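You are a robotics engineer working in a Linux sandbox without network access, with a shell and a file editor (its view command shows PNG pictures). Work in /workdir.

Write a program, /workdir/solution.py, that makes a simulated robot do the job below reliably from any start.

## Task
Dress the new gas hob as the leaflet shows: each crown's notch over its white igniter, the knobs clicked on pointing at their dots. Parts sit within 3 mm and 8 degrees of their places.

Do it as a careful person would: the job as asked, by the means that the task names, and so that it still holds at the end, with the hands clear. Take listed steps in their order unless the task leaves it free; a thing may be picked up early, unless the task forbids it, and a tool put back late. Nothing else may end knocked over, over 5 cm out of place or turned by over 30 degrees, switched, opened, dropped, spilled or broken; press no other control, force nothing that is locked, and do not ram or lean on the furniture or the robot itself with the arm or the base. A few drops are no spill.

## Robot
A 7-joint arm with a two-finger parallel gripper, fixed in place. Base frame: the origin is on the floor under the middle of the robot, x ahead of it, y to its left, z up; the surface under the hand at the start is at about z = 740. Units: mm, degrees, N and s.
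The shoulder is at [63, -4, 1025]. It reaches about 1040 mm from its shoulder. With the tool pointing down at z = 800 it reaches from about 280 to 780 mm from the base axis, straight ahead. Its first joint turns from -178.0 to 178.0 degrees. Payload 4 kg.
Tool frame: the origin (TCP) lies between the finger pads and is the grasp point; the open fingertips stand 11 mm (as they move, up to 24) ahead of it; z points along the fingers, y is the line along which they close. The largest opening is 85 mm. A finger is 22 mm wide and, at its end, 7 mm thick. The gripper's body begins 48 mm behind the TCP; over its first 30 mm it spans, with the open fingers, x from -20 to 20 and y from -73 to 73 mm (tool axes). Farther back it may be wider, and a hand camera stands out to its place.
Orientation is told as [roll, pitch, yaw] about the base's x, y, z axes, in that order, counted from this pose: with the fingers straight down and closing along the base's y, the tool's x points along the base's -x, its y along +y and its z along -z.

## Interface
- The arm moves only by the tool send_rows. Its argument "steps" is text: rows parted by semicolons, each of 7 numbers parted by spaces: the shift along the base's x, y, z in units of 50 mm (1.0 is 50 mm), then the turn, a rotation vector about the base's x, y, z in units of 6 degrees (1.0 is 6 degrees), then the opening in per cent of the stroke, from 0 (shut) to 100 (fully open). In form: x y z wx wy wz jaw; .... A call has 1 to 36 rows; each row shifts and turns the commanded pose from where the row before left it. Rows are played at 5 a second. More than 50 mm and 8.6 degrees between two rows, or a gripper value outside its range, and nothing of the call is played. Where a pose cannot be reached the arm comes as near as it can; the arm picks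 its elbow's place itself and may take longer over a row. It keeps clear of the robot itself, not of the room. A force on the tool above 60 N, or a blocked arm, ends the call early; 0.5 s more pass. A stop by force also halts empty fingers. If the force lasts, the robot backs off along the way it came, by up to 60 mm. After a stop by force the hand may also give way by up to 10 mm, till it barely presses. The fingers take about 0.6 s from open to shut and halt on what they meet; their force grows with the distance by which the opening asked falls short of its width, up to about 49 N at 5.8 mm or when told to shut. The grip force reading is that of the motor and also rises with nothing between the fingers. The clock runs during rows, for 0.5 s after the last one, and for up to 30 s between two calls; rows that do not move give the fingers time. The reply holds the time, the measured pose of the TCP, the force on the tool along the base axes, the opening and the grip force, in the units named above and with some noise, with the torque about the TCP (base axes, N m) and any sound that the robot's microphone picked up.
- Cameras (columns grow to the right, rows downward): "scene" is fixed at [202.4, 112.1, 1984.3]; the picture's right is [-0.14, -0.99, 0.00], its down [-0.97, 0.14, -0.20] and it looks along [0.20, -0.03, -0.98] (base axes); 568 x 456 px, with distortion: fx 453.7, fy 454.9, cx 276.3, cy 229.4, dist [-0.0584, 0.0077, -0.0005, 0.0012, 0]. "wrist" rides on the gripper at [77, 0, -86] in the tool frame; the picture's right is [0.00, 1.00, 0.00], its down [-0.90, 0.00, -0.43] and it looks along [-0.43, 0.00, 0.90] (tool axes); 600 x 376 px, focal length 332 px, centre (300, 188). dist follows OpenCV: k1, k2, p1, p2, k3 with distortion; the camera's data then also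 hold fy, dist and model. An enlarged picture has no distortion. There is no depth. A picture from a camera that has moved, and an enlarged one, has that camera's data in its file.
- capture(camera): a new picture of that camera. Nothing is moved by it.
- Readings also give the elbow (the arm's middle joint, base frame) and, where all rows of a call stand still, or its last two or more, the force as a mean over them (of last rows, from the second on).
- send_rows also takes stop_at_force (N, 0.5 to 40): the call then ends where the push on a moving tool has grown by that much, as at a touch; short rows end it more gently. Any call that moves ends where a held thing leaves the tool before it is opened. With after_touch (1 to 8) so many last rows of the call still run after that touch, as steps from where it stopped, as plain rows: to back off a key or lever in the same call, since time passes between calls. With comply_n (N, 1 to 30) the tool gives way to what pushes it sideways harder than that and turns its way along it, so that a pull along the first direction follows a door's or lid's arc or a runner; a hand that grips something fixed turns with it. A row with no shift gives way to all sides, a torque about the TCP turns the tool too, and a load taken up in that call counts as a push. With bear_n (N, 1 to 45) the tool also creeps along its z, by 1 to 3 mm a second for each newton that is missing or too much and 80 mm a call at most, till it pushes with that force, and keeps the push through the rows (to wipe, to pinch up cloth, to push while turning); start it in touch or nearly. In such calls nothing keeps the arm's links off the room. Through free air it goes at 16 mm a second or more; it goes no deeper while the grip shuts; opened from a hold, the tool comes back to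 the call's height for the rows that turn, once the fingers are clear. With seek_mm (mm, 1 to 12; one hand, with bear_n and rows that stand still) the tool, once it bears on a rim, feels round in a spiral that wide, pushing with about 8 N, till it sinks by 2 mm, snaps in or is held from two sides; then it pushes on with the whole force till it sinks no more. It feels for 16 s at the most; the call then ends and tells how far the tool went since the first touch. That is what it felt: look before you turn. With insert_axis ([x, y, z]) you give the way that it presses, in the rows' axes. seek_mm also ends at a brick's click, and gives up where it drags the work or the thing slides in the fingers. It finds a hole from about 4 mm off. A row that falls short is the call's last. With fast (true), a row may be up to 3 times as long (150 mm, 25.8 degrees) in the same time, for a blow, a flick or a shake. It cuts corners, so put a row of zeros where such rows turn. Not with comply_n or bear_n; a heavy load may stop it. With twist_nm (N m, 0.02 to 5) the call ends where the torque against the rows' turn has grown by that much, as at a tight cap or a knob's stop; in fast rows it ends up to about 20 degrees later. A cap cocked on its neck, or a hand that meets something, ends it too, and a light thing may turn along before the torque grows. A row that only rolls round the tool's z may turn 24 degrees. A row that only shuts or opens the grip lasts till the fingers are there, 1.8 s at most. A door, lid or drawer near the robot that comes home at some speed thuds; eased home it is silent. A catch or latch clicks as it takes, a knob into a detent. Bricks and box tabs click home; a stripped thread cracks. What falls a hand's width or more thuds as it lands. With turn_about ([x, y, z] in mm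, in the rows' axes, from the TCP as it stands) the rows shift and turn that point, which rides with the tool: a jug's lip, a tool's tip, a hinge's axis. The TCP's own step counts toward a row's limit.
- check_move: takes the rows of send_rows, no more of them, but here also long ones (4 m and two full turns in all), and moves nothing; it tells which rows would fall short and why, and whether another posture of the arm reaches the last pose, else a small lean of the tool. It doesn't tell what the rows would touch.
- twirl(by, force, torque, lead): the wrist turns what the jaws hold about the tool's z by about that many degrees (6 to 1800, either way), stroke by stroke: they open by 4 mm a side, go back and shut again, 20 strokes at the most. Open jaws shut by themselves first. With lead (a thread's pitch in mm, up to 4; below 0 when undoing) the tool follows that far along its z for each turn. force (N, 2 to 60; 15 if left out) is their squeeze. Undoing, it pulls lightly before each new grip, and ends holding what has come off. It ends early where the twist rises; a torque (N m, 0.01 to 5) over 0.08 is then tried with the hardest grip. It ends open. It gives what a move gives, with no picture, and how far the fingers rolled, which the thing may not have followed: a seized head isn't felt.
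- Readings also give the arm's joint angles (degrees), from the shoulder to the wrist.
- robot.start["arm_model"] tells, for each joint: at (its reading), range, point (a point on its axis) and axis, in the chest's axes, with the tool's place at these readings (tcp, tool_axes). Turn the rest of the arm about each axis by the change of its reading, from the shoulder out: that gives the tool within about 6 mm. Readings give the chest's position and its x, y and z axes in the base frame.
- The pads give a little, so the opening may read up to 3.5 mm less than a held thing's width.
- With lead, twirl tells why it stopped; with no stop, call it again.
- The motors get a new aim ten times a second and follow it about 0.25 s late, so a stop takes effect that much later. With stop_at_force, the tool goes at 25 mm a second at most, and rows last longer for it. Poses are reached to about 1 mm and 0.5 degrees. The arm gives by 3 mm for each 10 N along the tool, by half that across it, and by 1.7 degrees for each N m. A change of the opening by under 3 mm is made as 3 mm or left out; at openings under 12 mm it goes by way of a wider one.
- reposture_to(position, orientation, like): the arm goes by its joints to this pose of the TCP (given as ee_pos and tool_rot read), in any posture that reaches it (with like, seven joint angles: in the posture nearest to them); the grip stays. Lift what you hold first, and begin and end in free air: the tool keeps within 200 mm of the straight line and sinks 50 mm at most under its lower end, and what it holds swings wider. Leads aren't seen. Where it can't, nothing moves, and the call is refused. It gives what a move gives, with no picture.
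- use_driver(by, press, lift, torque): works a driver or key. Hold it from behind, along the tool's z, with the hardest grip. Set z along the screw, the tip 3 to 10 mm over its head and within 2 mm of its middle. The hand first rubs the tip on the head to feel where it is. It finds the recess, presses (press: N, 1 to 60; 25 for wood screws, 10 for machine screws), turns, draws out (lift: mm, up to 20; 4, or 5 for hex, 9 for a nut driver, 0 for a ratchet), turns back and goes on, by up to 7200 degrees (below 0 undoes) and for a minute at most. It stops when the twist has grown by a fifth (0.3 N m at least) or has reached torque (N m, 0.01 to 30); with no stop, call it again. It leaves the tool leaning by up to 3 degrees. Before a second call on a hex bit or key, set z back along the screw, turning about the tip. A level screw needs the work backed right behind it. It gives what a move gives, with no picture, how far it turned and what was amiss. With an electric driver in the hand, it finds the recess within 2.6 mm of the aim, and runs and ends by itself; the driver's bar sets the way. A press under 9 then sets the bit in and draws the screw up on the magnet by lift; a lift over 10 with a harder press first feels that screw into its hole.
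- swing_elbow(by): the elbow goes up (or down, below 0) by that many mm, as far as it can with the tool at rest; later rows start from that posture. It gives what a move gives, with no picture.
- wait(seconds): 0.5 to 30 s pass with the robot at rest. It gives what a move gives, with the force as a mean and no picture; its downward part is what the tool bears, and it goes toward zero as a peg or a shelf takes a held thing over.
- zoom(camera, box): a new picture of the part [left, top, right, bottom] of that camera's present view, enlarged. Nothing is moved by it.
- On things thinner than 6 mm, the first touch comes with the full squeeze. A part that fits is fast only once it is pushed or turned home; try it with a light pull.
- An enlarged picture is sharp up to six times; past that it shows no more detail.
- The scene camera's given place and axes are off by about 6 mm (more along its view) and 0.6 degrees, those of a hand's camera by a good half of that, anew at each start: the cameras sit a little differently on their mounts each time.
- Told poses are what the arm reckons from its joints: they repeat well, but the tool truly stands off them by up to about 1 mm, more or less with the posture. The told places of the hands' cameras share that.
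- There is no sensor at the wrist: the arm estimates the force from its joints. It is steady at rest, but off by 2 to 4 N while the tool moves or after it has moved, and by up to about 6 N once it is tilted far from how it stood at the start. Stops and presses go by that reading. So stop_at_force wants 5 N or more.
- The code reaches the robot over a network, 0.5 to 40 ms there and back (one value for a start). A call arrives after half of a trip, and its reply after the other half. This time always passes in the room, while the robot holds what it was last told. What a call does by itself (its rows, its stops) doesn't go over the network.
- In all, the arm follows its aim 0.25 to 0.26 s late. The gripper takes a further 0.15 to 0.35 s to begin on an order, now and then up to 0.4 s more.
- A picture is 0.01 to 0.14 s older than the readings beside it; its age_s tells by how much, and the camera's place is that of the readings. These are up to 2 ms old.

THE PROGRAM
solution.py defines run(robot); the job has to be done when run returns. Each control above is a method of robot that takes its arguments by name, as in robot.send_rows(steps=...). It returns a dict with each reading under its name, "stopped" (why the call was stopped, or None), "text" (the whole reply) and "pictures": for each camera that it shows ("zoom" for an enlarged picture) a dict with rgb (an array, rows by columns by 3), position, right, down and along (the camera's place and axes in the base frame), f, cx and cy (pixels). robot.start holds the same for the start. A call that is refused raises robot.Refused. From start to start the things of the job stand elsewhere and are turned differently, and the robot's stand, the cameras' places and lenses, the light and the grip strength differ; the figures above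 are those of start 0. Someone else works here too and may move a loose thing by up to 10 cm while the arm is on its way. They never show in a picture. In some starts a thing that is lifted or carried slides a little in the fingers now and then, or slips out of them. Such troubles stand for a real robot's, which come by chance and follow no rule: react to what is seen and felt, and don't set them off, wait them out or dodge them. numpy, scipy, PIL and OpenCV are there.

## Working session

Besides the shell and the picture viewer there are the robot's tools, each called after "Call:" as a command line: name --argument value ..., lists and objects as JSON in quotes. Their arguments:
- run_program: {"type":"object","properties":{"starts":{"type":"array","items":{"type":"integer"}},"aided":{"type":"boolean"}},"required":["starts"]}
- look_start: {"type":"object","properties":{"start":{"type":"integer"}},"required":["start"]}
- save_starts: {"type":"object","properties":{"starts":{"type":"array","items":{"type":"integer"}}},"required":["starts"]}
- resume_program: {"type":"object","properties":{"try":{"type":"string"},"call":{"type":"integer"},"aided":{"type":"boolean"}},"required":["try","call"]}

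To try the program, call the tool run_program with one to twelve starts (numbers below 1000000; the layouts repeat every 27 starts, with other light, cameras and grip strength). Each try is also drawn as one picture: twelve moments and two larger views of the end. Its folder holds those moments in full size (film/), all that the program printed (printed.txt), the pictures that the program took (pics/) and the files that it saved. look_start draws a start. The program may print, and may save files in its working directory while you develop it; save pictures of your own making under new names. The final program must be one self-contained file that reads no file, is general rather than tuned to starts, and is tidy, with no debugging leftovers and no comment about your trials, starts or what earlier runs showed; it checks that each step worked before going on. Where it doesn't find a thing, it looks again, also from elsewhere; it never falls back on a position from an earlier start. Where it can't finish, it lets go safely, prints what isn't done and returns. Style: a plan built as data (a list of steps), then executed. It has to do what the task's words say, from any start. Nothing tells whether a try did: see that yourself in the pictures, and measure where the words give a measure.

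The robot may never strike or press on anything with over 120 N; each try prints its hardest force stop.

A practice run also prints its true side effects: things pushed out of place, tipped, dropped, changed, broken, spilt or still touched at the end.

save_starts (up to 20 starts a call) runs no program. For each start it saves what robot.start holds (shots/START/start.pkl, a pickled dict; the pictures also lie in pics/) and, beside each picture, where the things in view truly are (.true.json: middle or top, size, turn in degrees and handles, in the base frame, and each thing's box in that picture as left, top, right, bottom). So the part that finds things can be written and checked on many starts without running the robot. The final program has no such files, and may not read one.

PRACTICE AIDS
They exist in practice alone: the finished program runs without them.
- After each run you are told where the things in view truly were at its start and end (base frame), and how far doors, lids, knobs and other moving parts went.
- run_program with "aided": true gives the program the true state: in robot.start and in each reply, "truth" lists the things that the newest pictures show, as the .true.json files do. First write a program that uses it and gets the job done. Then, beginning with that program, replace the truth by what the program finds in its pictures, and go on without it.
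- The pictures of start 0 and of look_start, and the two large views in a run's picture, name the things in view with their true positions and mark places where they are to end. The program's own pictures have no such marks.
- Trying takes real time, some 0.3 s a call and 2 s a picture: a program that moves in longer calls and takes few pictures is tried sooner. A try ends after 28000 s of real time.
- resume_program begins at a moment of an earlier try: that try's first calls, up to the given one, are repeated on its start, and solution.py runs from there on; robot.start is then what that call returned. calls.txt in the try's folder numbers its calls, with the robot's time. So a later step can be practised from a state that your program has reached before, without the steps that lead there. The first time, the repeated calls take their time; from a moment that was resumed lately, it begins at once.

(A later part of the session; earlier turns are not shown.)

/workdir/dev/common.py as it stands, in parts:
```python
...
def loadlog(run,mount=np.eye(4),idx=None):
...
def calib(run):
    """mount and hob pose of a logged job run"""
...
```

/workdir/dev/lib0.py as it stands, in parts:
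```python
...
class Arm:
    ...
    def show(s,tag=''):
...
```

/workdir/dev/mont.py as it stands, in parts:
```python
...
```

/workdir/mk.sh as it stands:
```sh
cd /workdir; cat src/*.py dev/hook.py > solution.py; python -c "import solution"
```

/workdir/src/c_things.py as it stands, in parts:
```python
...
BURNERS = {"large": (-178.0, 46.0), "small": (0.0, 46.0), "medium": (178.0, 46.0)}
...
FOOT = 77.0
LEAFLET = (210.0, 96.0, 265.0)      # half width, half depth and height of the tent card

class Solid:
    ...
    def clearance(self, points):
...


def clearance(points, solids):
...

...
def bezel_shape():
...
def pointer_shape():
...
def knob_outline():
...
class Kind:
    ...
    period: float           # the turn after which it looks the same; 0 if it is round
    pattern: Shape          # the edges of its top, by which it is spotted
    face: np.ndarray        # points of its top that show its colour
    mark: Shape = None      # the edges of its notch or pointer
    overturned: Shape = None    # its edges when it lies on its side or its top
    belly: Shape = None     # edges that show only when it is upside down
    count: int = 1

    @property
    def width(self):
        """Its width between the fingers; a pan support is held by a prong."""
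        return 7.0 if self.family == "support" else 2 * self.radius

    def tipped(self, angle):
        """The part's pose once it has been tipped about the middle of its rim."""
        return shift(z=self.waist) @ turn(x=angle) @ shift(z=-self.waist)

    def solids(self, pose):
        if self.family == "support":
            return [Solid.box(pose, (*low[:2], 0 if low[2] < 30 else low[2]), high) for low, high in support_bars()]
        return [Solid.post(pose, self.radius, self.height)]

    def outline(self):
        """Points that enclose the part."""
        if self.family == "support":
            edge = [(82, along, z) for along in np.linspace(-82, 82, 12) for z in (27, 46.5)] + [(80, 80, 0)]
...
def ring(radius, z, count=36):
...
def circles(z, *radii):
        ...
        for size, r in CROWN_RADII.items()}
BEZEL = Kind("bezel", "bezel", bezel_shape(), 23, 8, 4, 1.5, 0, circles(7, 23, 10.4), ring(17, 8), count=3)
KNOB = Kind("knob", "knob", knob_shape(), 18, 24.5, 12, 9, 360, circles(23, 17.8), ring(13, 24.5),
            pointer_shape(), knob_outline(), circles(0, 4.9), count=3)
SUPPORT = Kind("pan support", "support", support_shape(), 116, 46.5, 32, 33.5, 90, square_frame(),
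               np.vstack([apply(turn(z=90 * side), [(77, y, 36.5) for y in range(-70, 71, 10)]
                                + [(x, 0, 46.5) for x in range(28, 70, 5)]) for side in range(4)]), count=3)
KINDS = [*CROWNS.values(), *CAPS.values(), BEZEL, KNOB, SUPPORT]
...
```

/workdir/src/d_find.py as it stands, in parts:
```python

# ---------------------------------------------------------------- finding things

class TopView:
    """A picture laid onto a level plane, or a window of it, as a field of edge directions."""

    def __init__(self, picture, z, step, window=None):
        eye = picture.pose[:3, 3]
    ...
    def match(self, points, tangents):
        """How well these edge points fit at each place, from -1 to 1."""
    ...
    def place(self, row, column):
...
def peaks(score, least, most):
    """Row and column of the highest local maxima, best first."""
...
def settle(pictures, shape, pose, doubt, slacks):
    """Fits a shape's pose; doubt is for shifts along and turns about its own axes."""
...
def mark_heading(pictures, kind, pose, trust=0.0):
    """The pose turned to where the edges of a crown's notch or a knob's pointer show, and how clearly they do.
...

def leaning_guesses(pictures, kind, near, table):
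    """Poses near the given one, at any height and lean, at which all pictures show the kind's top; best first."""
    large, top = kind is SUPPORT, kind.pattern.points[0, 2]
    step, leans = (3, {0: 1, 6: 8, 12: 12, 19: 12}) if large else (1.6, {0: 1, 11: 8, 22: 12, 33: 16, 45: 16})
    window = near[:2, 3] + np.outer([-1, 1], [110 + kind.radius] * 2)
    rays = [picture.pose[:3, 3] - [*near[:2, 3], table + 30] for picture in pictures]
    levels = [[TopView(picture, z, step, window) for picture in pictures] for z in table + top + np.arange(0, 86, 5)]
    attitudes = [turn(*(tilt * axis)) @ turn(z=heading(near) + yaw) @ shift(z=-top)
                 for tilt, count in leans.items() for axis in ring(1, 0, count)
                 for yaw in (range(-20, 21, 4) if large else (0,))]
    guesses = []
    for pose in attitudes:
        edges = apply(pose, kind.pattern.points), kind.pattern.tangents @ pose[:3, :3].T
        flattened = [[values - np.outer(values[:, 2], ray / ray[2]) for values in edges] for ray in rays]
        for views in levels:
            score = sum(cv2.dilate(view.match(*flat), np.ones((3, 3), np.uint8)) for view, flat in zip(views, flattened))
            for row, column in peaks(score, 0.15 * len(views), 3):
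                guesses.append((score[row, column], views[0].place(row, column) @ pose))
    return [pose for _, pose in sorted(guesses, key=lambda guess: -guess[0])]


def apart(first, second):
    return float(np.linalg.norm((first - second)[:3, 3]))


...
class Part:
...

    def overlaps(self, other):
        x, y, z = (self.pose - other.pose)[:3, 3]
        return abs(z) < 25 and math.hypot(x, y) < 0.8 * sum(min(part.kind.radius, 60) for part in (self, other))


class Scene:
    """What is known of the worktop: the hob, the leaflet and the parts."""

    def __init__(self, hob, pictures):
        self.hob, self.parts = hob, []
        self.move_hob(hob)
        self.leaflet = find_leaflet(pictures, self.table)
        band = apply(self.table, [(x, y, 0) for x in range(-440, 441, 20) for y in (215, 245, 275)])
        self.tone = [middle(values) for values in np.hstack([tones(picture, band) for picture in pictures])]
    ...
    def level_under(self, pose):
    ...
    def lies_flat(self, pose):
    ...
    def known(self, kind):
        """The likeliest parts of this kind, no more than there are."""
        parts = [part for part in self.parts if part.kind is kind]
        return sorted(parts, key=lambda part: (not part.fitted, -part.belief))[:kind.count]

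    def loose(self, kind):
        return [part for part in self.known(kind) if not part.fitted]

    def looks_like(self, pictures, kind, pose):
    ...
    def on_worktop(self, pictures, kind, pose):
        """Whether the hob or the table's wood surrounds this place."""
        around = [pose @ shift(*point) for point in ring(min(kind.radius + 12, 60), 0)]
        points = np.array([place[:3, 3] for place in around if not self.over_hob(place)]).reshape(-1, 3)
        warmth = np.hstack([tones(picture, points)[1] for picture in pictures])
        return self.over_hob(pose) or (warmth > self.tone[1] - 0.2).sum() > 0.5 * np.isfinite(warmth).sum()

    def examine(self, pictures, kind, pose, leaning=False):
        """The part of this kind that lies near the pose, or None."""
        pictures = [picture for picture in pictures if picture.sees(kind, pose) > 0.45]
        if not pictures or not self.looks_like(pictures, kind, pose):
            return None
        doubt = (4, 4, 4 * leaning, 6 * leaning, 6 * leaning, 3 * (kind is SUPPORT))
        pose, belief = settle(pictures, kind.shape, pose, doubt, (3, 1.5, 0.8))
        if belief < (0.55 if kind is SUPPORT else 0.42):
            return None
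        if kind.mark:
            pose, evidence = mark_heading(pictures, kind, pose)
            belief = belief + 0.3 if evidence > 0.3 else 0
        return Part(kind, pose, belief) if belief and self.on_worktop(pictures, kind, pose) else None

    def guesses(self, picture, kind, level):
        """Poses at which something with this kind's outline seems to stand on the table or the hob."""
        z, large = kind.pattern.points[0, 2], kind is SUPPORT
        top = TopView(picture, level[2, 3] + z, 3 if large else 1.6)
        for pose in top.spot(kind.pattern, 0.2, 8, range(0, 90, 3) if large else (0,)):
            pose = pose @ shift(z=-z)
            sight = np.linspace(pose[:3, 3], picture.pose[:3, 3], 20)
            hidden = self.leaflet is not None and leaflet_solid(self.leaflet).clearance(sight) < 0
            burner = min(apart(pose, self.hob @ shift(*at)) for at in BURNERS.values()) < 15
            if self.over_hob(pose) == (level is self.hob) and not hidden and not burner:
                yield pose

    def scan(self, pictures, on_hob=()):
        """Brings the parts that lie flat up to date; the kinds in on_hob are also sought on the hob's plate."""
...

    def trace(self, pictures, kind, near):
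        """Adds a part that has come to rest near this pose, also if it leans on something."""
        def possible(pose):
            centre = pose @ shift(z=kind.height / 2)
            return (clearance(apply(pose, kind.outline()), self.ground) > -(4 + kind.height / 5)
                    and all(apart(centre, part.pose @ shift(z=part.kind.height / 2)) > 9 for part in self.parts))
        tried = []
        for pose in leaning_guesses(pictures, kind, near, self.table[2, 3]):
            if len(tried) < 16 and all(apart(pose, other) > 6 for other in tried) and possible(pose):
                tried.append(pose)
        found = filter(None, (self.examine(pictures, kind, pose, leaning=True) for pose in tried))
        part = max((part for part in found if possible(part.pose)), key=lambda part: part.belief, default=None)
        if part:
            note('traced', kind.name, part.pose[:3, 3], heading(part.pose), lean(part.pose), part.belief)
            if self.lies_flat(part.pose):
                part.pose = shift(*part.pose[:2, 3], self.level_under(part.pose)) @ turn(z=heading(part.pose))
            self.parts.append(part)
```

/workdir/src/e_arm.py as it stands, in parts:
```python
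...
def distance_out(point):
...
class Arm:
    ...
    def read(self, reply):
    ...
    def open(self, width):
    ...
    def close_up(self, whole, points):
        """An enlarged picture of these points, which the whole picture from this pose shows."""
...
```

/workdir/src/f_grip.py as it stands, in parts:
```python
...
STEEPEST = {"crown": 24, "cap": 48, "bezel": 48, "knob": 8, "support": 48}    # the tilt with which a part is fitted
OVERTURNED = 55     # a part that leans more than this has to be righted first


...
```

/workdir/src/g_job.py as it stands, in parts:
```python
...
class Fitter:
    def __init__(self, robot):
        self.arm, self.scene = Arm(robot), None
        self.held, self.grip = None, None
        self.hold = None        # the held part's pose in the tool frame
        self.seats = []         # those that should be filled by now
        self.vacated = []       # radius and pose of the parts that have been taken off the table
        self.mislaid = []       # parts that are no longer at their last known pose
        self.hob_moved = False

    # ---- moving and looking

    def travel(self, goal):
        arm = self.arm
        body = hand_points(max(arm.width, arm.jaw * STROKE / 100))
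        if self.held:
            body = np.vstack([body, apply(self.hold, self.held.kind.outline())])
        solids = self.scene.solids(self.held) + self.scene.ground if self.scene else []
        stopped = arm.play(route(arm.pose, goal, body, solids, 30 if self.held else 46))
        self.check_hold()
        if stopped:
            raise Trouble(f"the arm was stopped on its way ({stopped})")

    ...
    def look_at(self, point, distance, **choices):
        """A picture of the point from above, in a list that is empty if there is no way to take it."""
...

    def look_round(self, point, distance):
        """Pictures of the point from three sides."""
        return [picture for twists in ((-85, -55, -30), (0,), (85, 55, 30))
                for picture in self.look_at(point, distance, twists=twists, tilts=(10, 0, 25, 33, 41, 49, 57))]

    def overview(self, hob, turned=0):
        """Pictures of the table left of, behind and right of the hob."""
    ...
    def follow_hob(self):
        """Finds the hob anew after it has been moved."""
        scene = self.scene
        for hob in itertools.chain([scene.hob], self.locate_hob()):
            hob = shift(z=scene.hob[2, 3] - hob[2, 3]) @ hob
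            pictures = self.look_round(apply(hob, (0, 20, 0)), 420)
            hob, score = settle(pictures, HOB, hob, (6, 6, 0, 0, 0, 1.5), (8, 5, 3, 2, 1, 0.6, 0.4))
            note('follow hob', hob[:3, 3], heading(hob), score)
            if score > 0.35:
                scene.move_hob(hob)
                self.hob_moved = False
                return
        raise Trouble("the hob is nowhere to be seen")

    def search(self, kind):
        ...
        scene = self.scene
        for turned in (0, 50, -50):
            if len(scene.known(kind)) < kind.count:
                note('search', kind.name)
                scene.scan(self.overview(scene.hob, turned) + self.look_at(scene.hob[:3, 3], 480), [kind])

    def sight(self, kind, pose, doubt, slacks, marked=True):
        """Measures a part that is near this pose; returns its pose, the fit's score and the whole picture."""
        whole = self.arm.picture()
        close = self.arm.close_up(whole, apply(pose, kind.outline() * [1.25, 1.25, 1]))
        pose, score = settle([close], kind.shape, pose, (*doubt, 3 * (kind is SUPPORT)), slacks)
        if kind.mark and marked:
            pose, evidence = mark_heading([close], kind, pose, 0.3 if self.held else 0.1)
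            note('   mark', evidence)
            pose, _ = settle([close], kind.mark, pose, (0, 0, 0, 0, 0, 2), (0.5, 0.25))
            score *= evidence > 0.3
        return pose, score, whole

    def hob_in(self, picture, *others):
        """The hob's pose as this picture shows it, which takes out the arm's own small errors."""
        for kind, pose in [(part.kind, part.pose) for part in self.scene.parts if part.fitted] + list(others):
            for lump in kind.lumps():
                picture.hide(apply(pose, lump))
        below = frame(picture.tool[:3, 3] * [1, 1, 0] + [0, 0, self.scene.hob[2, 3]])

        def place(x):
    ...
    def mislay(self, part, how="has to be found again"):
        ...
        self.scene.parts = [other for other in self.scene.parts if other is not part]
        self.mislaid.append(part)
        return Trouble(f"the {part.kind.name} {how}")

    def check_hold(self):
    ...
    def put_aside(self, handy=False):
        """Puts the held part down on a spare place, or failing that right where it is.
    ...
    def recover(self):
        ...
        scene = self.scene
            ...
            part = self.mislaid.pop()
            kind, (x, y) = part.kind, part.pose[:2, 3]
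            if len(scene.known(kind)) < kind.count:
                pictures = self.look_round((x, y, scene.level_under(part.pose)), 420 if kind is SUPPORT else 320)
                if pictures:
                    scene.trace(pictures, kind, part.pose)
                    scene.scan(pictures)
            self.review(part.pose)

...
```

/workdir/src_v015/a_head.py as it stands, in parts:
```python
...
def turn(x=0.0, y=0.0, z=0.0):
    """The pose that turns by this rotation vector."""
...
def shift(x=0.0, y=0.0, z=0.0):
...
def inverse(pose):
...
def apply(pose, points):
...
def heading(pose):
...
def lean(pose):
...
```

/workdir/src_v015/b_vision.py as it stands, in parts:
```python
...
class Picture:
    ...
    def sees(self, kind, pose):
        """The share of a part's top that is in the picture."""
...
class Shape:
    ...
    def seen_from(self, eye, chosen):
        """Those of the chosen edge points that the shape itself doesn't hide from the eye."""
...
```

```bash
cd /workdir; cat dev/common.py dev/hook.py dev/rep.py dev/m15.py dev/m17.py dev/m18.py dev/exp_flip.py dev/show.py; ls runs
```

```text
import glob, pickle, json, sys
for f in sorted(glob.glob('/workdir/src/*.py')): exec(compile(open(f).read(),f,'exec'))
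np.set_printoptions(precision=2,suppress=True,linewidth=200)
from mont import mont
DOWN_=np.diag([-1.,1.,-1.])
def toolpose(p,rot): return frame(p,Rotation.from_euler('xyz',rot,degrees=True).as_matrix()@DOWN_)
def loadlog(run,mount=np.eye(4),idx=None):
    L=pickle.load(open(sorted(glob.glob(f'/workdir/runs/{run}*/log.pkl'),key=len)[0],'rb'))
    out=[]
    bias=shift(*np.median([apply(toolpose(e['p'],e['rot']),CAMERA)-e['pic']['position'] for e in L],0))
    for e in (L if idx is None else [L[i] for i in idx]):
        if e['pic']['rgb'].ndim<3: e['pic']['rgb']=cv2.imdecode(e['pic']['rgb'],1)
        p=Picture(e['pic'],toolpose(e['p'],e['rot']),e['w'],mount,bias); p.tag=e['tag']; p.e=e; out.append(p)
    return out
def draw(pic,items,scale=1):
    im=np.clip(pic.rgb[...,::-1],0,255).astype(np.uint8).copy(); im[pic.free==0]//=2
    im=cv2.resize(im,None,fx=scale,fy=scale,interpolation=cv2.INTER_CUBIC)
    for shape,pose in items:
        s=Sighting(pic,shape,lambda x:inverse(pic.pose)@pose,np.zeros(1),0.3)
        for (u,v),g in zip(s.pixels,s.pull(np.zeros(1))[2]):
            cv2.circle(im,(int(((u+.5)*scale-.5)*16),int(((v+.5)*scale-.5)*16)),14,(0,255,0) if g>.3 else (0,0,255),-1,cv2.LINE_AA,4)
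    return im
def heat(views,rr,zz,at=(0,0)):
    """edge response of circles (r,z); views: (pic,pose)"""
    H=np.zeros((len(zz),len(rr)))
    a=np.linspace(0,2*np.pi,90,endpoint=False)
    for pic,pose in views:
        gx=cv2.Sobel(pic.log,cv2.CV_32F,1,0)/4; gy=cv2.Sobel(pic.log,cv2.CV_32F,0,1)/4
        for i,z in enumerate(zz):
            P=np.stack([at[0]+rr[:,None]*np.cos(a),at[1]+rr[:,None]*np.sin(a),np.full((len(rr),90),z)],-1)
            px=pic.project(apply(pose,P)); t=np.roll(px,-1,1)-np.roll(px,1,1); t/=np.linalg.norm(t,axis=-1,keepdims=True)+1e-9
            g=np.linalg.norm(sample(gx,px)*t[...,1:]-sample(gy,px)*t[...,:1],axis=-1)*pic.shows(px)
            H[i]+=np.sqrt(g).mean(1)
    return H
def peaks_(H,rr,zz,n=8):
    from scipy.ndimage import maximum_filter
    ii=np.argwhere(H==maximum_filter(H,5)); ii=sorted(ii,key=lambda k:-H[k[0],k[1]])[:n]
    return ' '.join('(%.2f,%.2f:%.2f)'%(rr[j],zz[i],H[i,j]) for i,j in ii)
def dimfit(build,d,free,pv,doubt,slacks,x=None,dd=1.5):
    """pv: list of (pic, place(x)); fits x and dims"""
    d={k:v+1.234e-4*(i+1) for i,(k,v) in enumerate(d.items())}; n=len(doubt); x=np.zeros(n) if x is None else x.copy()
    prior=np.diag(np.r_[1/np.array(doubt,float)**2,np.full(len(free),1/dd**2)])
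    for slack in slacks:
        S=build(d); dP=[]
        for k in free:
            S2=build({**d,k:d[k]+1e-6}); dP.append((S2.points-S.points)/1e-6)
        sts=[]
        for pic,place in pv:
            s=Sighting(pic,S,place,x,slack)
            if not len(s.points): continue
            idx=np.array([np.flatnonzero((S.points==q).all(1))[0] for q in s.points])
            pr=lambda Q:pic.project(apply(place(x),Q),np.eye(4))
            run=pr(s.points+.1*S.tangents[idx])-s.pixels; nn=run[:,::-1]*[1,-1]/np.linalg.norm(run,axis=1,keepdims=True)
            s.slopes=np.c_[s.slopes,np.stack([((pr(s.points+1e-3*q[idx])-s.pixels)*nn).sum(1)/1e-3 for q in dP],1)]
            sts.append(s)
        ch=np.zeros(n+len(free))
        for _ in range(10):
            M=prior.copy(); v=-prior@np.r_[x,np.zeros(len(free))]
            for s in sts:
                aim,t,_=s.pull(ch); W=s.slopes.T*(t/(t+.25)/(2*s.spread[:,0])**2); M+=W@s.slopes; v+=W@aim
            ch=np.linalg.solve(M,v)
        x=x+ch[:n]
        for k,c in zip(free,ch[n:]): d[k]+=c
    return x,d,np.concatenate([s.pull(ch)[2] for s in sts]).mean()
def pd(d): print({k:round(float(v),2) for k,v in d.items()})

def calib(run):
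    """mount and hob pose of a logged job run"""
    import re
    d=sorted(glob.glob(f'/workdir/runs/{run}*/trace.txt'),key=len)[0]; tr=open(d).read().split('\n')
    i=[k for k,l in enumerate(tr) if l.startswith('   # hob [')][0]
    v=[float(x) for x in re.findall(r'-?\d+\.?\d*',tr[i])]
    n=sum(' capture ' in l for l in tr[:i])
    hob,m,_=calibrate(loadlog(run,idx=range(n-6,n)),shift(*v[:3])@turn(z=v[3]),0.05)
    return hob,m
def note(*a): print('   #',*[np.round(x,2).tolist() if isinstance(x,(np.ndarray,float,tuple)) else x for x in a])


import pickle as _pickle, traceback as _tb
_LOG = []
class _Spy:
    def __init__(s, r): s.r = r; s.start = r.start; s.Refused = r.Refused; s.n = 0; s.l = r.start; s.f = open('trace.txt', 'w')
    def __getattr__(s, name):
        def call(**kw):
            s.n += 1
            r = getattr(s.r, name)(**kw)
            if name in ('capture', 'zoom'):
                pic = dict(r['pictures'][kw['camera'] if name == 'capture' else 'zoom'])
                pic['rgb'] = cv2.imencode('.png', np.ascontiguousarray(pic['rgb']))[1]
                _LOG.append(dict(tag=f'{s.n}', pic=pic, p=s.l['ee_pos'], rot=s.l['tool_rot'], w=s.l['grip_width'], truth=r.get('truth'), cam=kw['camera']))
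                print(s.n, name, len(_LOG) - 1, file=s.f)
            else:
                s.l = r
                extra = {k: v for k, v in r.items() if k not in ('stopped', 'text', 'clock', 'ee_pos', 'tool_rot', 'force', 'moment', 'grip_width', 'finger_force', 'joint angles', 'elbow', 'chest position', 'chest axes', 'pictures', 'truth', "joints allow a turn about the tool's z of")}
                print(s.n, r['clock'], name[:4], kw.get('steps', '').count(';') + 1, {k: v for k, v in kw.items() if k not in ('steps', 'like', 'position', 'orientation')} or '', r['ee_pos'], r['tool_rot'], 'F', r['force'], 'w', r['grip_width'], 'q', [round(q) for q in r['joint angles']], (r['stopped'] or '')[:110], extra or '', file=s.f)
            s.f.flush()
            return r
        return call
_run = run
def run(robot):
    global _SPY
    _SPY = _Spy(robot)
    try:
        _run(_SPY)
    finally:
        _pickle.dump(_LOG, open('log.pkl', 'wb'))
def note(*a):
    print('   #', *[np.round(x, 2).tolist() if isinstance(x, (np.ndarray, float, tuple)) else x for x in a], file=_SPY.f)
import sys,glob,re
for d in sorted(glob.glob(f'/workdir/runs/{sys.argv[1]}*')):
    L=open(d+'/trace.txt').read().split('\n'); print('==',d.split('/')[-1])
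    P=[];tilts=[];low=[];slides=0
    for l in L:
        v=[float(x) for x in re.findall(r'-?\d+\.?\d*(?:e-?\d+)?',l)]
        if 'PLACED' in l or 'REVIEWED' in l:
            P+=[v[:5]]*('PLACED' in l)
            if v[0]>1.8 or abs(v[1])>1.3 or v[2]>1.5 or v[3]>2 or v[4]<.55: print(l[:110])
        elif 'TROUBLE' in l or '# traced' in l or '# slip' in l or '# search' in l or '# INJ' in l: print(l[:150], '@call',last)
        elif '# lowered' in l:
            low.append(v[:4])
            if v[0]>1.8 or v[1]>2.5 or v[2]>1.5 or v[3]>2: print(l[:110],'@call',last)
        elif '# choose' in l: ch=l
        elif '# gripped' in l: tilts.append(ch.split()[-3]+('' if 'True' in ch else 'P'))
        elif '#    hold' in l:
            if max(map(abs,v[:3]))>2.5 or max(map(abs,v[3:6]))>3: slides+=1
            if v[6]<.55: print(l[:110],'@call',last)
        elif '#    mark' in l and v[0]<.5: print(l,'@call',last)
        elif '# pick sight' in l and v[-1]<.55: print(l,'@call',last)
        elif '# parts' in l and ('15' not in l or 'False' in l): print(l)
        elif l[:1].isdigit():
            last=l.split()[0]
            if 'out of reach' in l or ('stopped' in l and 'as was asked' not in l) or ("'heard'" in l and 'snap' not in l): print('   ',l.split()[0],l[l.index('] ',l.index(' q ')):][:190])
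    print('   placed',len(P),'lowered',len(low),'slides',slides,'tilts',' '.join(tilts),'calls',last)
from common import *
import time
C=pickle.load(open('calc.pkl','rb')); r='015_start5'; hob,m=C[r]
P=loadlog(r,m,idx=range(1,7)); S=Scene(hob,P[:3]); S.scan(P[:3])
for kind in (BEZEL,SUPPORT,KNOB,CROWNS['small']):
    q=S.loose(kind)[0]; S.parts.remove(q); pics=[p for p in P if p.sees(kind,q.pose)>.5]
    note=print; t=time.time(); S.trace(pics,kind,shift(20,10,50)@q.pose); print(len(pics),q.pose[:3,3],time.time()-t)
    t=time.time(); print(best_grip(S,S.parts[-1],turned_copies(hob@shift(0,46,1),kind.period),48)[1],time.time()-t)
from common import *
import re
def cases():
    for r in ('017_start2','018_start4'):
        hob,m=calib(r); P=loadlog(r,m)
        for l in open(f'../runs/{r}/trace.txt'):
            if 'SHOTS' in l:
                v=re.findall(r'-?\d+\.?\d*',l); k=int(v[0]); at=np.array(v[1:4],float); name=l.split('SHOTS ')[1].split(v[0])[0].strip()
                kind=[q for q in KINDS if q.name==name][0]
                T=[t for p in P[k:k+4] for t in p.e['truth'] if math.dist(t['centre'][:2],at[:2])<40 and t['name']!='gas hob']
                yield r,hob,P[1:4],kind,at,P[k:k+3],P[k+4],T[0] if T else None
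    r='016_start7'; hob,m=calib(r); P=loadlog(r,m,idx=list(range(0,36))+[102])
    yield r,hob,P[1:4],CROWNS['small'],np.array([657,-293,740.]),P[33:36],P[36],dict(centre=[584,-287,750],tilt=180,yaw=-104)
if __name__=='__main__':
    D=list(cases())
    for d in D:
        for p in d[2]+d[5]+[d[6]]: p.e=None
    pickle.dump([(r,hob,w,KINDS.index(k),at,P,c,t) for r,hob,w,k,at,P,c,t in D],open('flip.pkl','wb'))
from common import *
for r,hob,w,k,at,P,c,t in pickle.load(open('flip.pkl','rb')):
    kind=KINDS[k]
    if t is None or kind.belly is None: continue
    out=[]
    for name,pics,sl in (('wide',P,(3,1.5,.8)),('close',[c],(3,1.5,.8,.4))):
        if 60<t['tilt']<120:
            R=[]
            for yaw in range(0,360,15):
                pose=shift(*t['centre'])@turn(z=yaw)@turn(x=90)@shift(z=-12.25)
                q,sc=settle(pics,kind.overturned,pose,(4,4,4,6,6,0),sl); R.append((round(sc,2),round(math.degrees(math.atan2(q[1,2],q[0,2])))))
            R.sort(reverse=True); out.append((name,R[0],[x for x in R if abs(wrap(x[1]-R[0][1]))>90][0]))
            continue
        base=shift(*t['centre'][:2],t['centre'][2]-kind.height/2)
        if t['tilt']>120: base=shift(z=kind.height-2*kind.waist)@base
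        up,s1=settle(pics,kind.shape,base,(4,4,4,6,6,0),sl); ev=mark_heading(pics,kind,up)[1] if kind.mark else 0
        dn,s2=settle(pics,kind.overturned,base@kind.tipped(180),(4,4,4,6,6,0),sl)
        _,s3=settle(pics,kind.belly,dn,(.5,.5,.5,0,0,0),sl[-2:])
        out.append(f'{name}: up {s1:.2f} ev {ev:.2f} z {up[2,3]-base[2,3]:.1f} | down {s2:.2f} belly {s3:.2f} z {(dn@kind.tipped(180))[2,3]-base[2,3]:.1f} lean {lean(dn):.0f}')
    print(kind.name,t['tilt'],*out,sep='\n   ')

def _exp(robot):
    f = Fitter(robot); f.survey(); S = f.scene
    def shots(kind, at):
        at = (*at[:2], S.level_under(shift(*at)))
        note('SHOTS', kind.name, len(_LOG), at)
        f.look_round(at, 320)
        for w in f.look_at(at, 200):
            f.arm.close_up(w, apply(shift(*at), ring(35, 10)))
    for kind in (BEZEL, KNOB, CAPS['small']):
        try:
            part = min((p for p in S.loose(kind) if not S.over_hob(p.pose) and not getattr(p, 'done', 0)), key=lambda p: abs(distance_out(p.pose[:3, 3]) - 560))
            part = f.confirm(part)[0]
            part.pose = part.pose @ kind.tipped(180)
            for _ in range(3):
                part, grip, _ = f.choose(Seat(kind, np.eye(4), 0), [part])
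                f.pick(part, grip)
                f.put_aside(True)
                f.mislaid = []
                at = apply(part.pose, (0, 0, kind.waist))
                shots(kind, at)
                if lean(part.pose) < 80: break
            S.parts.append(Part(kind, shift(*at[:2], S.level_under(part.pose)), 2.0, True)); S.parts[-1].done = 1
            S.parts[-1].fitted = kind.count == 1
        except Trouble as t:
            note('TROUBLE', t); f.held = None; f.rise(40)
_run = _exp
from common import *
run=sys.argv[1]; idx=[int(i) for i in sys.argv[4:]]
P=loadlog(run,idx=idx)
mont([p.rgb[...,::-1].astype(np.uint8) for p in P],'/workdir/dev/a.png',int(sys.argv[2]),float(sys.argv[3]))
002_start0
003_start0
004_start0
005_start0
006_start0
007_start0
007_start1
007_start4
007_start7
008_start0
008_start1
008_start10
008_start11
008_start13
008_start4
008_start7
008_start8
009_start7
010_start1
011_start0
011_start10
011_start12
011_start4
011_start8
011_start9
012_start0
013_start0
014_start8
015_start1
015_start2
015_start3
015_start4
015_start5
015_start6
016_start6
016_start7
017_start2
018_start4
```

```bash
cd /workdir; python - <<'E'
import re
def sub(f,a,b):
    s=open(f).read(); assert s.count(a)==1,(f,a,s.count(a)); open(f,'w').write(s.replace(a,b))
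f='src/c_things.py'
sub(f,"""pointer_shape(), knob_outline(), circles(0, 4.9), count=3)""","""pointer_shape(), knob_outline(), count=3)""")
sub(f,"""LEAFLET = (210.0""","""OVERTURNED = 55     # a part that leans more than this has to be righted first
LEAFLET = (210.0""")
sub('src/f_grip.py',"OVERTURNED = 55     # a part that leans more than this has to be righted first\n","")
sub(f,"""circles(7, 23, 10.4), ring(17, 8), count=3)""","""circles(7, 23, 10.4), ring(17, 8),
             overturned=bezel_shape(), count=3)""")
f='src/d_find.py'
s=open(f).read()
a=s.index('def leaning_guesses'); b=s.index('def apart')
s=s[:a]+'''def leaning_guesses(pictures, kind, near, table, overturned):
    """Poses near the given one, at any height and lean, at which all pictures show the kind; best first."""
    large = kind is SUPPORT
    if overturned:
        shape, pivot = kind.overturned, kind.waist
        leans = {90: 24, 105: 20, 120: 20, 135: 16, 150: 12, 165: 8, 180: 1}    # and in how many directions
    else:
        shape, pivot = kind.pattern, kind.pattern.points[0, 2]
        leans = {0: 1, 6: 8, 12: 12, 19: 12} if large else {0: 1, 11: 8, 22: 12, 33: 16, 45: 16}
    window = near[:2, 3] + np.outer([-1, 1], [TRACE + kind.radius] * 2)
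    rays = [picture.pose[:3, 3] - [*near[:2, 3], table + 30] for picture in pictures]
    levels = [[TopView(picture, z, 3 if large else 1.6, window) for picture in pictures]
              for z in table + (5 if overturned else pivot) + np.arange(0, 86, 5)]
    attitudes = [turn(*(tilt * axis)) @ turn(z=heading(near) + yaw) @ shift(z=-pivot)
                 for tilt, count in leans.items() for axis in ring(1, 0, count)
                 for yaw in (range(-20, 21, 4) if large else (0,))]
    guesses = []
    for pose in attitudes:
        edges, flattened = (apply(pose, shape.points), shape.tangents @ pose[:3, :3].T), []
        for ray in rays:
            shown = shape.seen_from(apply(inverse(pose), ray), np.arange(len(shape.points)))
            flattened.append([values[shown] - np.outer(values[shown, 2], ray / ray[2]) for values in edges])
        for views in levels:
            score = sum(cv2.dilate(view.match(*flat), np.ones((3, 3), np.uint8))
                        for view, flat in zip(views, flattened))
            for row, column in peaks(score, 0.15 * len(views), 3):
                guesses.append((score[row, column], views[0].place(row, column) @ pose))
    return [pose for _, pose in sorted(guesses, key=lambda guess: -guess[0])]


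'''+s[b:]
s=s.replace('''# ---------------------------------------------------------------- finding things

''','''# ---------------------------------------------------------------- finding things

TRACE = 110.0       # a mislaid part is first sought this far round its last place


''')
a=s.index('    def overlaps'); b=s.index('class Scene')
s=s[:a]+'''    @property
    def centre(self):
        return self.pose @ shift(z=self.kind.waist)

    def overlaps(self, other):
        x, y, z = (self.pose - other.pose)[:3, 3]
        return abs(z) < 25 and math.hypot(x, y) < 0.8 * sum(min(part.kind.radius, 60) for part in (self, other))


'''+s[b:]
s=s.replace("around = [pose @ shift(*point) for point","around = [shift(*point) @ pose for point")
a=s.index('    def examine'); b=s.index('    def guesses')
s=s[:a]+'''    def examine(self, pictures, kind, pose, leaning=False):
        """The part of this kind that lies near the pose, or None; a notch, pointer or underside has to show."""
        pictures = [picture for picture in pictures if picture.sees(kind, pose) > 0.45]
        overturned = lean(pose) > OVERTURNED
        if not pictures or not overturned and not self.looks_like(pictures, kind, pose):
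            return None
        doubt = (4, 4, 4 * leaning, 6 * leaning, 6 * leaning, 3 * (kind is SUPPORT))
        pose, belief = settle(pictures, kind.overturned if overturned else kind.shape, pose, doubt, (3, 1.5, 0.8))
        if belief < (0.55 if kind is SUPPORT or overturned else 0.42):
            return None
        if kind.belly and lean(pose) > 180 - OVERTURNED:
            _, evidence = settle(pictures, kind.belly, pose, (0.5, 0.5, 0.5, 0, 0, 0), (1.5, 0.8))
            note('   belly', evidence)
            belief = belief + 0.3 if evidence > 0.4 else 0
        elif overturned:
            belief *= 0.7
        elif kind.mark:
            pose, evidence = mark_heading(pictures, kind, pose)
            belief = belief + 0.3 if evidence > 0.3 else 0
        return Part(kind, pose, belief) if belief and self.on_worktop(pictures, kind, pose) else None

'''+s[b:]
a=s.index('    def trace')
s=s[:a]+'''    def possible(self, part):
        """Whether a part would be clear of the ground and of the other parts."""
        return (clearance(apply(part.pose, part.kind.outline()), self.ground) > -(4 + part.kind.height / 5)
                and all(apart(part.centre, other.centre) > 9 for other in self.parts))

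    def either_way_up(self, pictures, kind, pose):
        """The part that rests near this pose, maybe leaning or the other way up; None if there is none."""
        poses = [pose, pose @ kind.tipped(180)] if kind.overturned else [pose]
        if kind is BEZEL:       # its two faces are alike
            poses = [min(poses, key=lean)]
        found = filter(None, (self.examine(pictures, kind, each, leaning=True) for each in poses))
        return max(filter(self.possible, found), key=lambda part: part.belief, default=None)

    def suspects(self, pictures, kind, near):
        """What may be a part that has come to rest near this pose, however it lies; best first."""
        found = []
        for overturned in (False, True) if kind.overturned else (False,):
            guesses = (Part(kind, pose) for pose in leaning_guesses(pictures, kind, near, self.table[2, 3], overturned))
            for guess in distinct(filter(self.possible, guesses), 14, 6):
                found.append(self.either_way_up(pictures, kind, guess.pose))
        return distinct(sorted(filter(None, found), key=lambda part: -part.belief), 3, 12)

    def add(self, part):
        if self.lies_flat(part.pose):
            part.pose = shift(*part.pose[:2, 3], self.level_under(part.pose)) @ turn(z=heading(part.pose))
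        self.parts.append(part)
'''
s=s.replace('''class Scene:''','''def distinct(parts, most, spacing):
    """The first few of the parts that are not at the place of an earlier one."""
    kept = []
    for part in parts:
        if all(apart(part.centre, other.centre) > spacing for other in kept):
            kept.append(part)
            if len(kept) == most:
                break
    return kept


class Scene:''')
s=s.replace('''        """The likeliest parts of this kind, no more than there are."""
        parts = [part for part in self.parts if part.kind is kind]
        return sorted(parts, key=lambda part: (not part.fitted, -part.belief))[:kind.count]
''','''        """The likeliest parts of this kind, no more than there are."""
        parts = [part for part in self.parts if part.kind is kind]
        return sorted(parts, key=lambda part: (not part.fitted, -part.belief))[:kind.count]

    def lacks(self, kind):
        return len(self.known(kind)) < kind.count
''')
open(f,'w').write(s)

f='src/g_job.py'
sub(f,'''    def look_round(self, point, distance):
        """Pictures of the point from three sides."""
        return [picture for twists in ((-85, -55, -30), (0,), (85, 55, 30))
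                for picture in self.look_at(point, distance, twists=twists, tilts=(10, 0, 25, 33, 41, 49, 57))]
''','''    def look_round(self, point, distance, detail=None):
        """Pictures of the point from three sides; close-ups of the points in detail, if any are given."""
        return [picture if detail is None else self.arm.close_up(picture, detail)
                for twists in ((-85, -55, -30), (0,), (85, 55, 30))
                for picture in self.look_at(point, distance, twists=twists, tilts=(10, 0, 25, 33, 41, 49, 57))]
''')
sub(f,'''        for turned in (0, 50, -50):
            if len(scene.known(kind)) < kind.count:
                note('search', kind.name)
                scene.scan(self.overview(scene.hob, turned) + self.look_at(scene.hob[:3, 3], 480), [kind])
''','''        for turned in (0, 50, -50):
            if scene.lacks(kind):
                note('search', kind.name)
                scene.scan(self.overview(scene.hob, turned) + self.look_at(scene.hob[:3, 3], 480), [kind])
        spots = [scene.hob @ shift(2 * TRACE * x, 2 * TRACE * y) for x in np.arange(-2.5, 3) for y in (-1, 0, 1, 2)]
        for spot in sorted(spots, key=lambda spot: apart(spot, self.last_seen.get(kind, scene.hob))):
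            if scene.lacks(kind) and distance_out(spot[:3, 3]) > 200:
                self.trace(kind, spot)

    def trace(self, kind, near):
        """Looks round this pose for a part, however it has come to lie; close-ups have to bear a find out."""
        scene, farther = self.scene, 100 * (kind is SUPPORT)
        pictures = self.look_round((*near[:2, 3], scene.level_under(near)), 320 + farther)
        for suspect in scene.suspects(pictures, kind, near) if pictures else []:
            note('suspect', kind.name, suspect.centre[:3, 3], lean(suspect.pose), suspect.belief)
            middle = suspect.centre[:3, 3]
            close_ups = self.look_round(middle, 240 + farther, middle + ring(kind.radius + 16, 0))
            part = scene.either_way_up(close_ups, kind, suspect.pose)
            if part:
                note('traced', kind.name, part.centre[:3, 3], heading(part.pose), lean(part.pose), part.belief)
                scene.add(part)
                break
        scene.scan(pictures)
''')
sub(f,'''            kind, (x, y) = part.kind, part.pose[:2, 3]
            if len(scene.known(kind)) < kind.count:
                pictures = self.look_round((x, y, scene.level_under(part.pose)), 420 if kind is SUPPORT else 320)
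                if pictures:
                    scene.trace(pictures, kind, part.pose)
                    scene.scan(pictures)
''','''            if self.scene.lacks(part.kind):
                self.trace(part.kind, part.pose)
''')
sub(f,'''        scene = self.scene
        if self.held:
            self.put_aside()
        if self.hob_moved:''','''        if self.held:
            self.put_aside()
        if self.hob_moved:''')
sub(f,'''        self.mislaid.append(part)
''','''        self.mislaid.append(part)
        self.last_seen[part.kind] = part.pose
''')
sub(f,'''        self.hob_moved = False

    # ---- moving''','''        self.last_seen = {}     # for each kind, the last such pose
        self.hob_moved = False

    # ---- moving''')
sub(f,'''            score *= evidence > 0.3
''','''            score *= evidence > 0.3
        if kind.belly and not self.held and self.scene.examine([close], kind, pose @ kind.tipped(180), leaning=True):
            score = 0.0     # it lies upside down
''')
E
cat > dev/m19.py <<'E'
from common import *
import time
note=lambda *a:None
for r,hob,w,k,at,P,c,t in pickle.load(open('flip.pkl','rb')):
    kind=KINDS[k]
    S=Scene(hob,w); S.scan(w)
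    S.parts=[p for p in S.parts if p.kind is not kind or p.kind.count>1]
    t0=time.time(); sus=S.suspects(P,kind,shift(*at))
    print(r,kind.name,t and (t['centre'],t['tilt']),round(time.time()-t0))
    for q in sus: print('    ',q.centre[:3,3],round(lean(q.pose)),round(q.belief,2))
    if sus:
        q=S.either_way_up([c],kind,sus[0].pose); print('    close',q and (q.centre[:3,3],round(lean(q.pose)),round(q.belief,2)))
E
cd dev; python m19.py
```

```text
   #    belly 0.66
   #    belly 0.62
   #    belly 0.67
   #    belly 0.66
   #    belly 0.67
   #    belly 0.68
   #    belly 0.66
   #    belly 0.64
   #    belly 0.66
   #    belly 0.64
   #    belly 0.66
   #    belly 0.62
   #    belly 0.67
017_start2 small crown ([350.0, 201.0, 794.0], 180) 24
     [349.18 201.17 789.49] 180 1.03
   #    belly 0.84
    close (array([349.14, 201.05, 788.75]), 180, 1.21)
   #    belly 0.52
   #    belly 0.5
   #    belly 0.52
   #    belly 0.41
   #    belly 0.07
   #    belly 0.11
   #    belly 0.52
   #    belly 0.52
   #    belly 0.49
   #    belly 0.37
017_start2 medium cap ([344.0, -231.0, 791.0], 180) 26
     [ 343.47 -231.36  788.5 ] 176 1.18
     [ 254.33 -154.21  762.55] 116 0.44
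   #    belly 0.87
    close (array([ 343.68, -231.6 ,  789.43]), 177, 1.27)
017_start2 bezel ([486.0, -109.0, 788.0], 0) 25
     [ 486.16 -109.34  787.21] 2 0.78
     [486.77 -24.11 795.64] 36 0.45
    close (array([ 485.94, -109.37,  787.66]), 3, 0.95)
017_start2 knob ([486.0, 67.0, 802.0], 90) 23
     [485.55  66.83 800.39] 90 0.58
    close (array([485.37,  67.07, 800.44]), 90, 0.68)
017_start2 large crown ([421.0, -433.0, 749.0], 0) 30
     [ 420.87 -433.26  754.52] 1 0.95
    close (array([ 421.13, -433.63,  753.76]), 0, 1.16)
017_start2 knob ([579.0, -347.0, 752.0], 0) 23
018_start4 bezel None 25
     [ 152.12 -340.88  787.44] 2 0.76
    close (array([ 152.03, -340.75,  787.96]), 3, 0.94)
018_start4 knob ([445.0, -35.0, 802.0], 84) 22
     [445.   -35.17 802.01] 95 0.55
    close (array([445.02, -34.76, 801.22]), 84, 0.66)
018_start4 knob ([338.0, -350.0, 802.0], 90) 20
     [ 337.44 -349.94  800.59] 90 0.6
     [ 274.39 -412.19  802.61] 175 0.45
    close (array([ 337.75, -349.99,  800.57]), 90, 0.65)
018_start4 knob ([445.0, -40.0, 796.0], 180) 21
     [444.87 -39.25 797.7 ] 179 0.6
     [444.96 -35.86 812.38] 164 0.41
    close (array([444.04, -39.11, 796.23]), 175, 0.58)
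   #    belly 0.52
   #    belly 0.5
   #    belly 0.24
   #    belly 0.53
   #    belly 0.53
   #    belly 0.46
   #    belly 0.52
   #    belly 0.24
018_start4 small cap ([352.0, -369.0, 791.0], 180) 24
     [ 352.36 -368.79  789.13] 176 1.07
   #    belly 0.86
    close (array([ 352.57, -368.71,  790.33]), 177, 1.22)
   #    belly 0.61
   #    belly 0.61
   #    belly 0.51
   #    belly 0.62
   #    belly 0.6
   #    belly 0.6
   #    belly 0.61
   #    belly 0.62
   #    belly 0.61
   #    belly 0.6
   #    belly 0.6
016_start7 small crown ([584, -287, 750], 180) 21
     [ 584.49 -287.09  745.96] 180 1.04
   #    belly 0.84
    close (array([ 584.17, -287.15,  745.45]), 179, 1.19)
```

```bash
cd /workdir; python - <<'E'
f='src/g_job.py'
s=open(f).read()
s=s.replace("""            if part:
                note('traced'""","""            if part and part.belief > 0.5:
                note('traced'""")
open(f,'w').write(s)
E
cat > dev/m20.py <<'E'
from common import *
import re
C=pickle.load(open('calc.pkl','rb'))
for r in ['013_start0','014_start8','015_start1','015_start2','015_start3','015_start4','015_start5','015_start6']:
    hob,m=C[r] if r in C else calib(r)
    L=open(f'../runs/{r}/trace.txt').read().split('\n'); J=[]
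    for l in L:
        v=[float(x) for x in re.findall(r'-?\d+\.?\d*(?:e-?\d+)?',l)]
        if ' zoom ' in l: z=int(l.split()[-1])
        if '# choose' in l: kind=[k for k in KINDS if k.name in l][0]
        if '# pick sight' in l and kind.belly: J.append((z,kind,shift(*v[:3])@turn(z=v[3]),'pick'))
        if 'PLACED' in l and kind.belly: J.append((z,kind,hob@shift(*BURNERS[kind.name.split()[0]],1 if kind.family=='crown' else 13.7),'seat'))
    P=loadlog(r,m,idx=[j[0] for j in J]); out=[]
    for p,(z,kind,pose,w) in zip(P,J):
        q,s=settle([p],kind.overturned,pose@kind.tipped(180),(4,4,4,6,6,0),(3,1.5,.8))
        e=settle([p],kind.belly,q,(.5,.5,.5,0,0,0),(1.5,.8))[1]
        out.append(f'{kind.name[0]}{kind.family[:2]}-{w[0]} {s:.2f}/{e:.2f}')
    print(r,*out,sep=' | ')
E
cd dev; python m20.py
```

```text
013_start0 | lcr-p 0.38/0.43 | lcr-s 0.35/0.28 | scr-p 0.43/0.24 | scr-s 0.45/0.29 | mcr-p 0.40/0.44 | mcr-s 0.43/0.30 | lca-p 0.95/0.04 | lca-s 0.92/0.04 | sca-p 0.91/0.04 | sca-s 0.96/0.05 | mca-p 0.93/0.03 | mca-s 0.97/0.04
014_start8 | lcr-p 0.36/0.22 | lcr-s 0.42/0.53 | scr-p 0.38/0.19 | scr-s 0.43/0.24 | mcr-p 0.34/0.16 | mcr-s 0.40/0.26 | lca-p 0.90/0.17 | lca-s 0.93/0.19 | sca-p 0.93/0.27 | sca-p 0.94/0.19 | sca-s 0.95/0.18 | mca-p 0.91/0.18 | mca-s 0.94/0.25
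015_start1 | lcr-p 0.39/0.40 | lcr-s 0.38/0.29 | scr-p 0.47/0.27 | scr-s 0.46/0.29 | mcr-p 0.43/0.26 | mcr-s 0.44/0.30 | lca-p 0.92/0.19 | lca-s 0.95/0.23 | sca-p 0.92/0.26 | sca-s 0.94/0.24 | mca-p 0.92/0.19 | mca-s 0.93/0.26
015_start2 | lcr-p 0.38/0.38 | lcr-s 0.37/0.28 | scr-p 0.48/0.25 | scr-s 0.46/0.29 | mcr-p 0.40/0.43 | mcr-s 0.43/0.28 | lca-p 0.92/0.13 | lca-s 0.94/0.18 | sca-p 0.95/0.18 | sca-s 0.94/0.12 | mca-p 0.92/0.16 | mca-s 0.92/0.09
015_start3 | lcr-p 0.39/0.42 | lcr-s 0.33/0.27 | scr-p 0.41/0.24 | scr-s 0.43/0.27 | mcr-p 0.34/0.35 | mcr-s 0.36/0.24 | lca-p 0.92/0.05 | lca-s 0.94/0.05 | sca-p 0.90/0.03 | sca-s 0.95/0.05 | mca-p 0.92/0.03 | mca-s 0.95/0.06
015_start4 | lcr-p 0.36/0.25 | lcr-s 0.38/0.42 | scr-p 0.44/0.25 | scr-s 0.49/0.32 | mcr-p 0.42/0.28 | mcr-s 0.43/0.28 | lca-p 0.93/0.19 | lca-s 0.94/0.25 | sca-p 0.83/0.20 | sca-s 0.93/0.26 | mca-p 0.92/0.11 | mca-s 0.93/0.22
015_start5 | lcr-p 0.37/0.38 | lcr-s 0.36/0.27 | scr-p 0.46/0.27 | scr-s 0.47/0.32 | mcr-p 0.35/0.34 | mcr-s 0.36/0.24 | lca-p 0.93/0.09 | lca-s 0.94/0.14 | sca-p 0.38/0.19 | sca-p 0.92/0.13 | sca-s 0.95/0.12 | mca-p 0.93/0.08 | mca-s 0.96/0.16
015_start6 | lcr-p 0.39/0.43 | lcr-s 0.37/0.28 | scr-p 0.39/0.26 | scr-s 0.45/0.24 | mcr-p 0.37/0.38 | mcr-s 0.44/0.28 | lca-p 0.93/0.17 | lca-s 0.94/0.26 | sca-p 0.93/0.24 | sca-s 0.85/0.12 | mca-p 0.94/0.17 | mca-p 0.94/0.17 | mca-s 0.91/0.22
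```

```bash
cd /workdir; python - <<'E'
def sub(f,a,b):
    s=open(f).read(); assert s.count(a)==1,(f,a,s.count(a)); open(f,'w').write(s.replace(a,b))
f='src/d_find.py'
sub(f,'''        if kind.belly and lean(pose) > 180 - OVERTURNED:
            _, evidence = settle(pictures, kind.belly, pose, (0.5, 0.5, 0.5, 0, 0, 0), (1.5, 0.8))
            note('   belly', evidence)
            belief = belief + 0.3 if evidence > 0.4 else 0
        elif overturned:
            belief *= 0.7
''','''        if overturned:
            belief = belief + 0.3 if shows_belly(pictures, kind, pose) else 0.7 * belief
''')
sub(f,'''"""The part of this kind that lies near the pose, or None; a notch, pointer or underside has to show."""''','''"""The part of this kind that lies near the pose, or None."""''')
sub(f,'''def leaning_guesses(''','''def shows_belly(pictures, kind, pose):
    """Whether a crown or a cap lies upside down near this pose."""
    if kind.belly is None or lean(pose) < 180 - OVERTURNED:
        return False
    pose, score = settle(pictures, kind.overturned, pose, (4, 4, 4, 6, 6, 0), (3, 1.5, 0.8))
    return min(score, settle(pictures, kind.belly, pose, (0.5, 0.5, 0.5, 0, 0, 0), (1.5, 0.8))[1]) > 0.6


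def leaning_guesses(''')
sub('src/g_job.py','''        if kind.belly and not self.held and self.scene.examine([close], kind, pose @ kind.tipped(180), leaning=True):
            score = 0.0     # it lies upside down
''','''        if not self.held and shows_belly([close], kind, pose @ kind.tipped(180)):
            score = 0.0
''')
E
sh mk.sh; cd dev; python m19.py
```

```text
017_start2 small crown ([350.0, 201.0, 794.0], 180) 25
     [349.18 201.17 789.49] 180 1.03
    close (array([349.14, 201.05, 788.75]), 180, 1.21)
017_start2 medium cap ([344.0, -231.0, 791.0], 180) 25
     [ 343.44 -231.39  789.6 ] 4 0.88
     [ 254.33 -154.21  762.55] 116 0.44
     [ 484.41 -198.89  793.89] 160 0.4
    close (array([ 343.67, -231.6 ,  789.67]), 176, 1.27)
017_start2 bezel ([486.0, -109.0, 788.0], 0) 22
     [ 486.16 -109.34  787.21] 2 0.78
     [486.77 -24.11 795.64] 36 0.45
    close (array([ 485.94, -109.37,  787.66]), 3, 0.95)
017_start2 knob ([486.0, 67.0, 802.0], 90) 21
     [485.55  66.83 800.39] 90 0.58
    close (array([485.37,  67.07, 800.44]), 90, 0.68)
017_start2 large crown ([421.0, -433.0, 749.0], 0) 27
     [ 420.87 -433.26  754.52] 1 0.95
    close (array([ 421.13, -433.63,  753.76]), 0, 1.16)
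017_start2 knob ([579.0, -347.0, 752.0], 0) 21
018_start4 bezel None 22
     [ 152.12 -340.88  787.44] 2 0.76
    close (array([ 152.03, -340.75,  787.96]), 3, 0.94)
018_start4 knob ([445.0, -35.0, 802.0], 84) 21
     [445.   -35.17 802.01] 95 0.55
    close (array([445.02, -34.76, 801.22]), 84, 0.66)
018_start4 knob ([338.0, -350.0, 802.0], 90) 20
     [ 337.44 -349.94  800.59] 90 0.6
     [ 274.39 -412.19  802.61] 175 0.45
    close (array([ 337.75, -349.99,  800.57]), 90, 0.65)
018_start4 knob ([445.0, -40.0, 796.0], 180) 20
     [444.87 -39.25 797.7 ] 179 0.6
     [444.96 -35.86 812.38] 164 0.41
    close (array([444.04, -39.11, 796.23]), 175, 0.58)
018_start4 small cap ([352.0, -369.0, 791.0], 180) 21
     [ 352.32 -368.82  789.86] 3 0.77
     [ 399.49 -288.45  795.9 ] 179 0.41
    close (array([ 352.59, -368.74,  790.56]), 177, 1.22)
016_start7 small crown ([584, -287, 750], 180) 20
     [ 584.45 -287.07  745.75] 180 1.04
    close (array([ 584.25, -287.18,  745.52]), 180, 1.19)
```

```bash
cd /workdir; sh mk.sh; grep -c shows_belly solution.py; ls runs | tail -3
```

```text
3
016_start7
017_start2
018_start4
```

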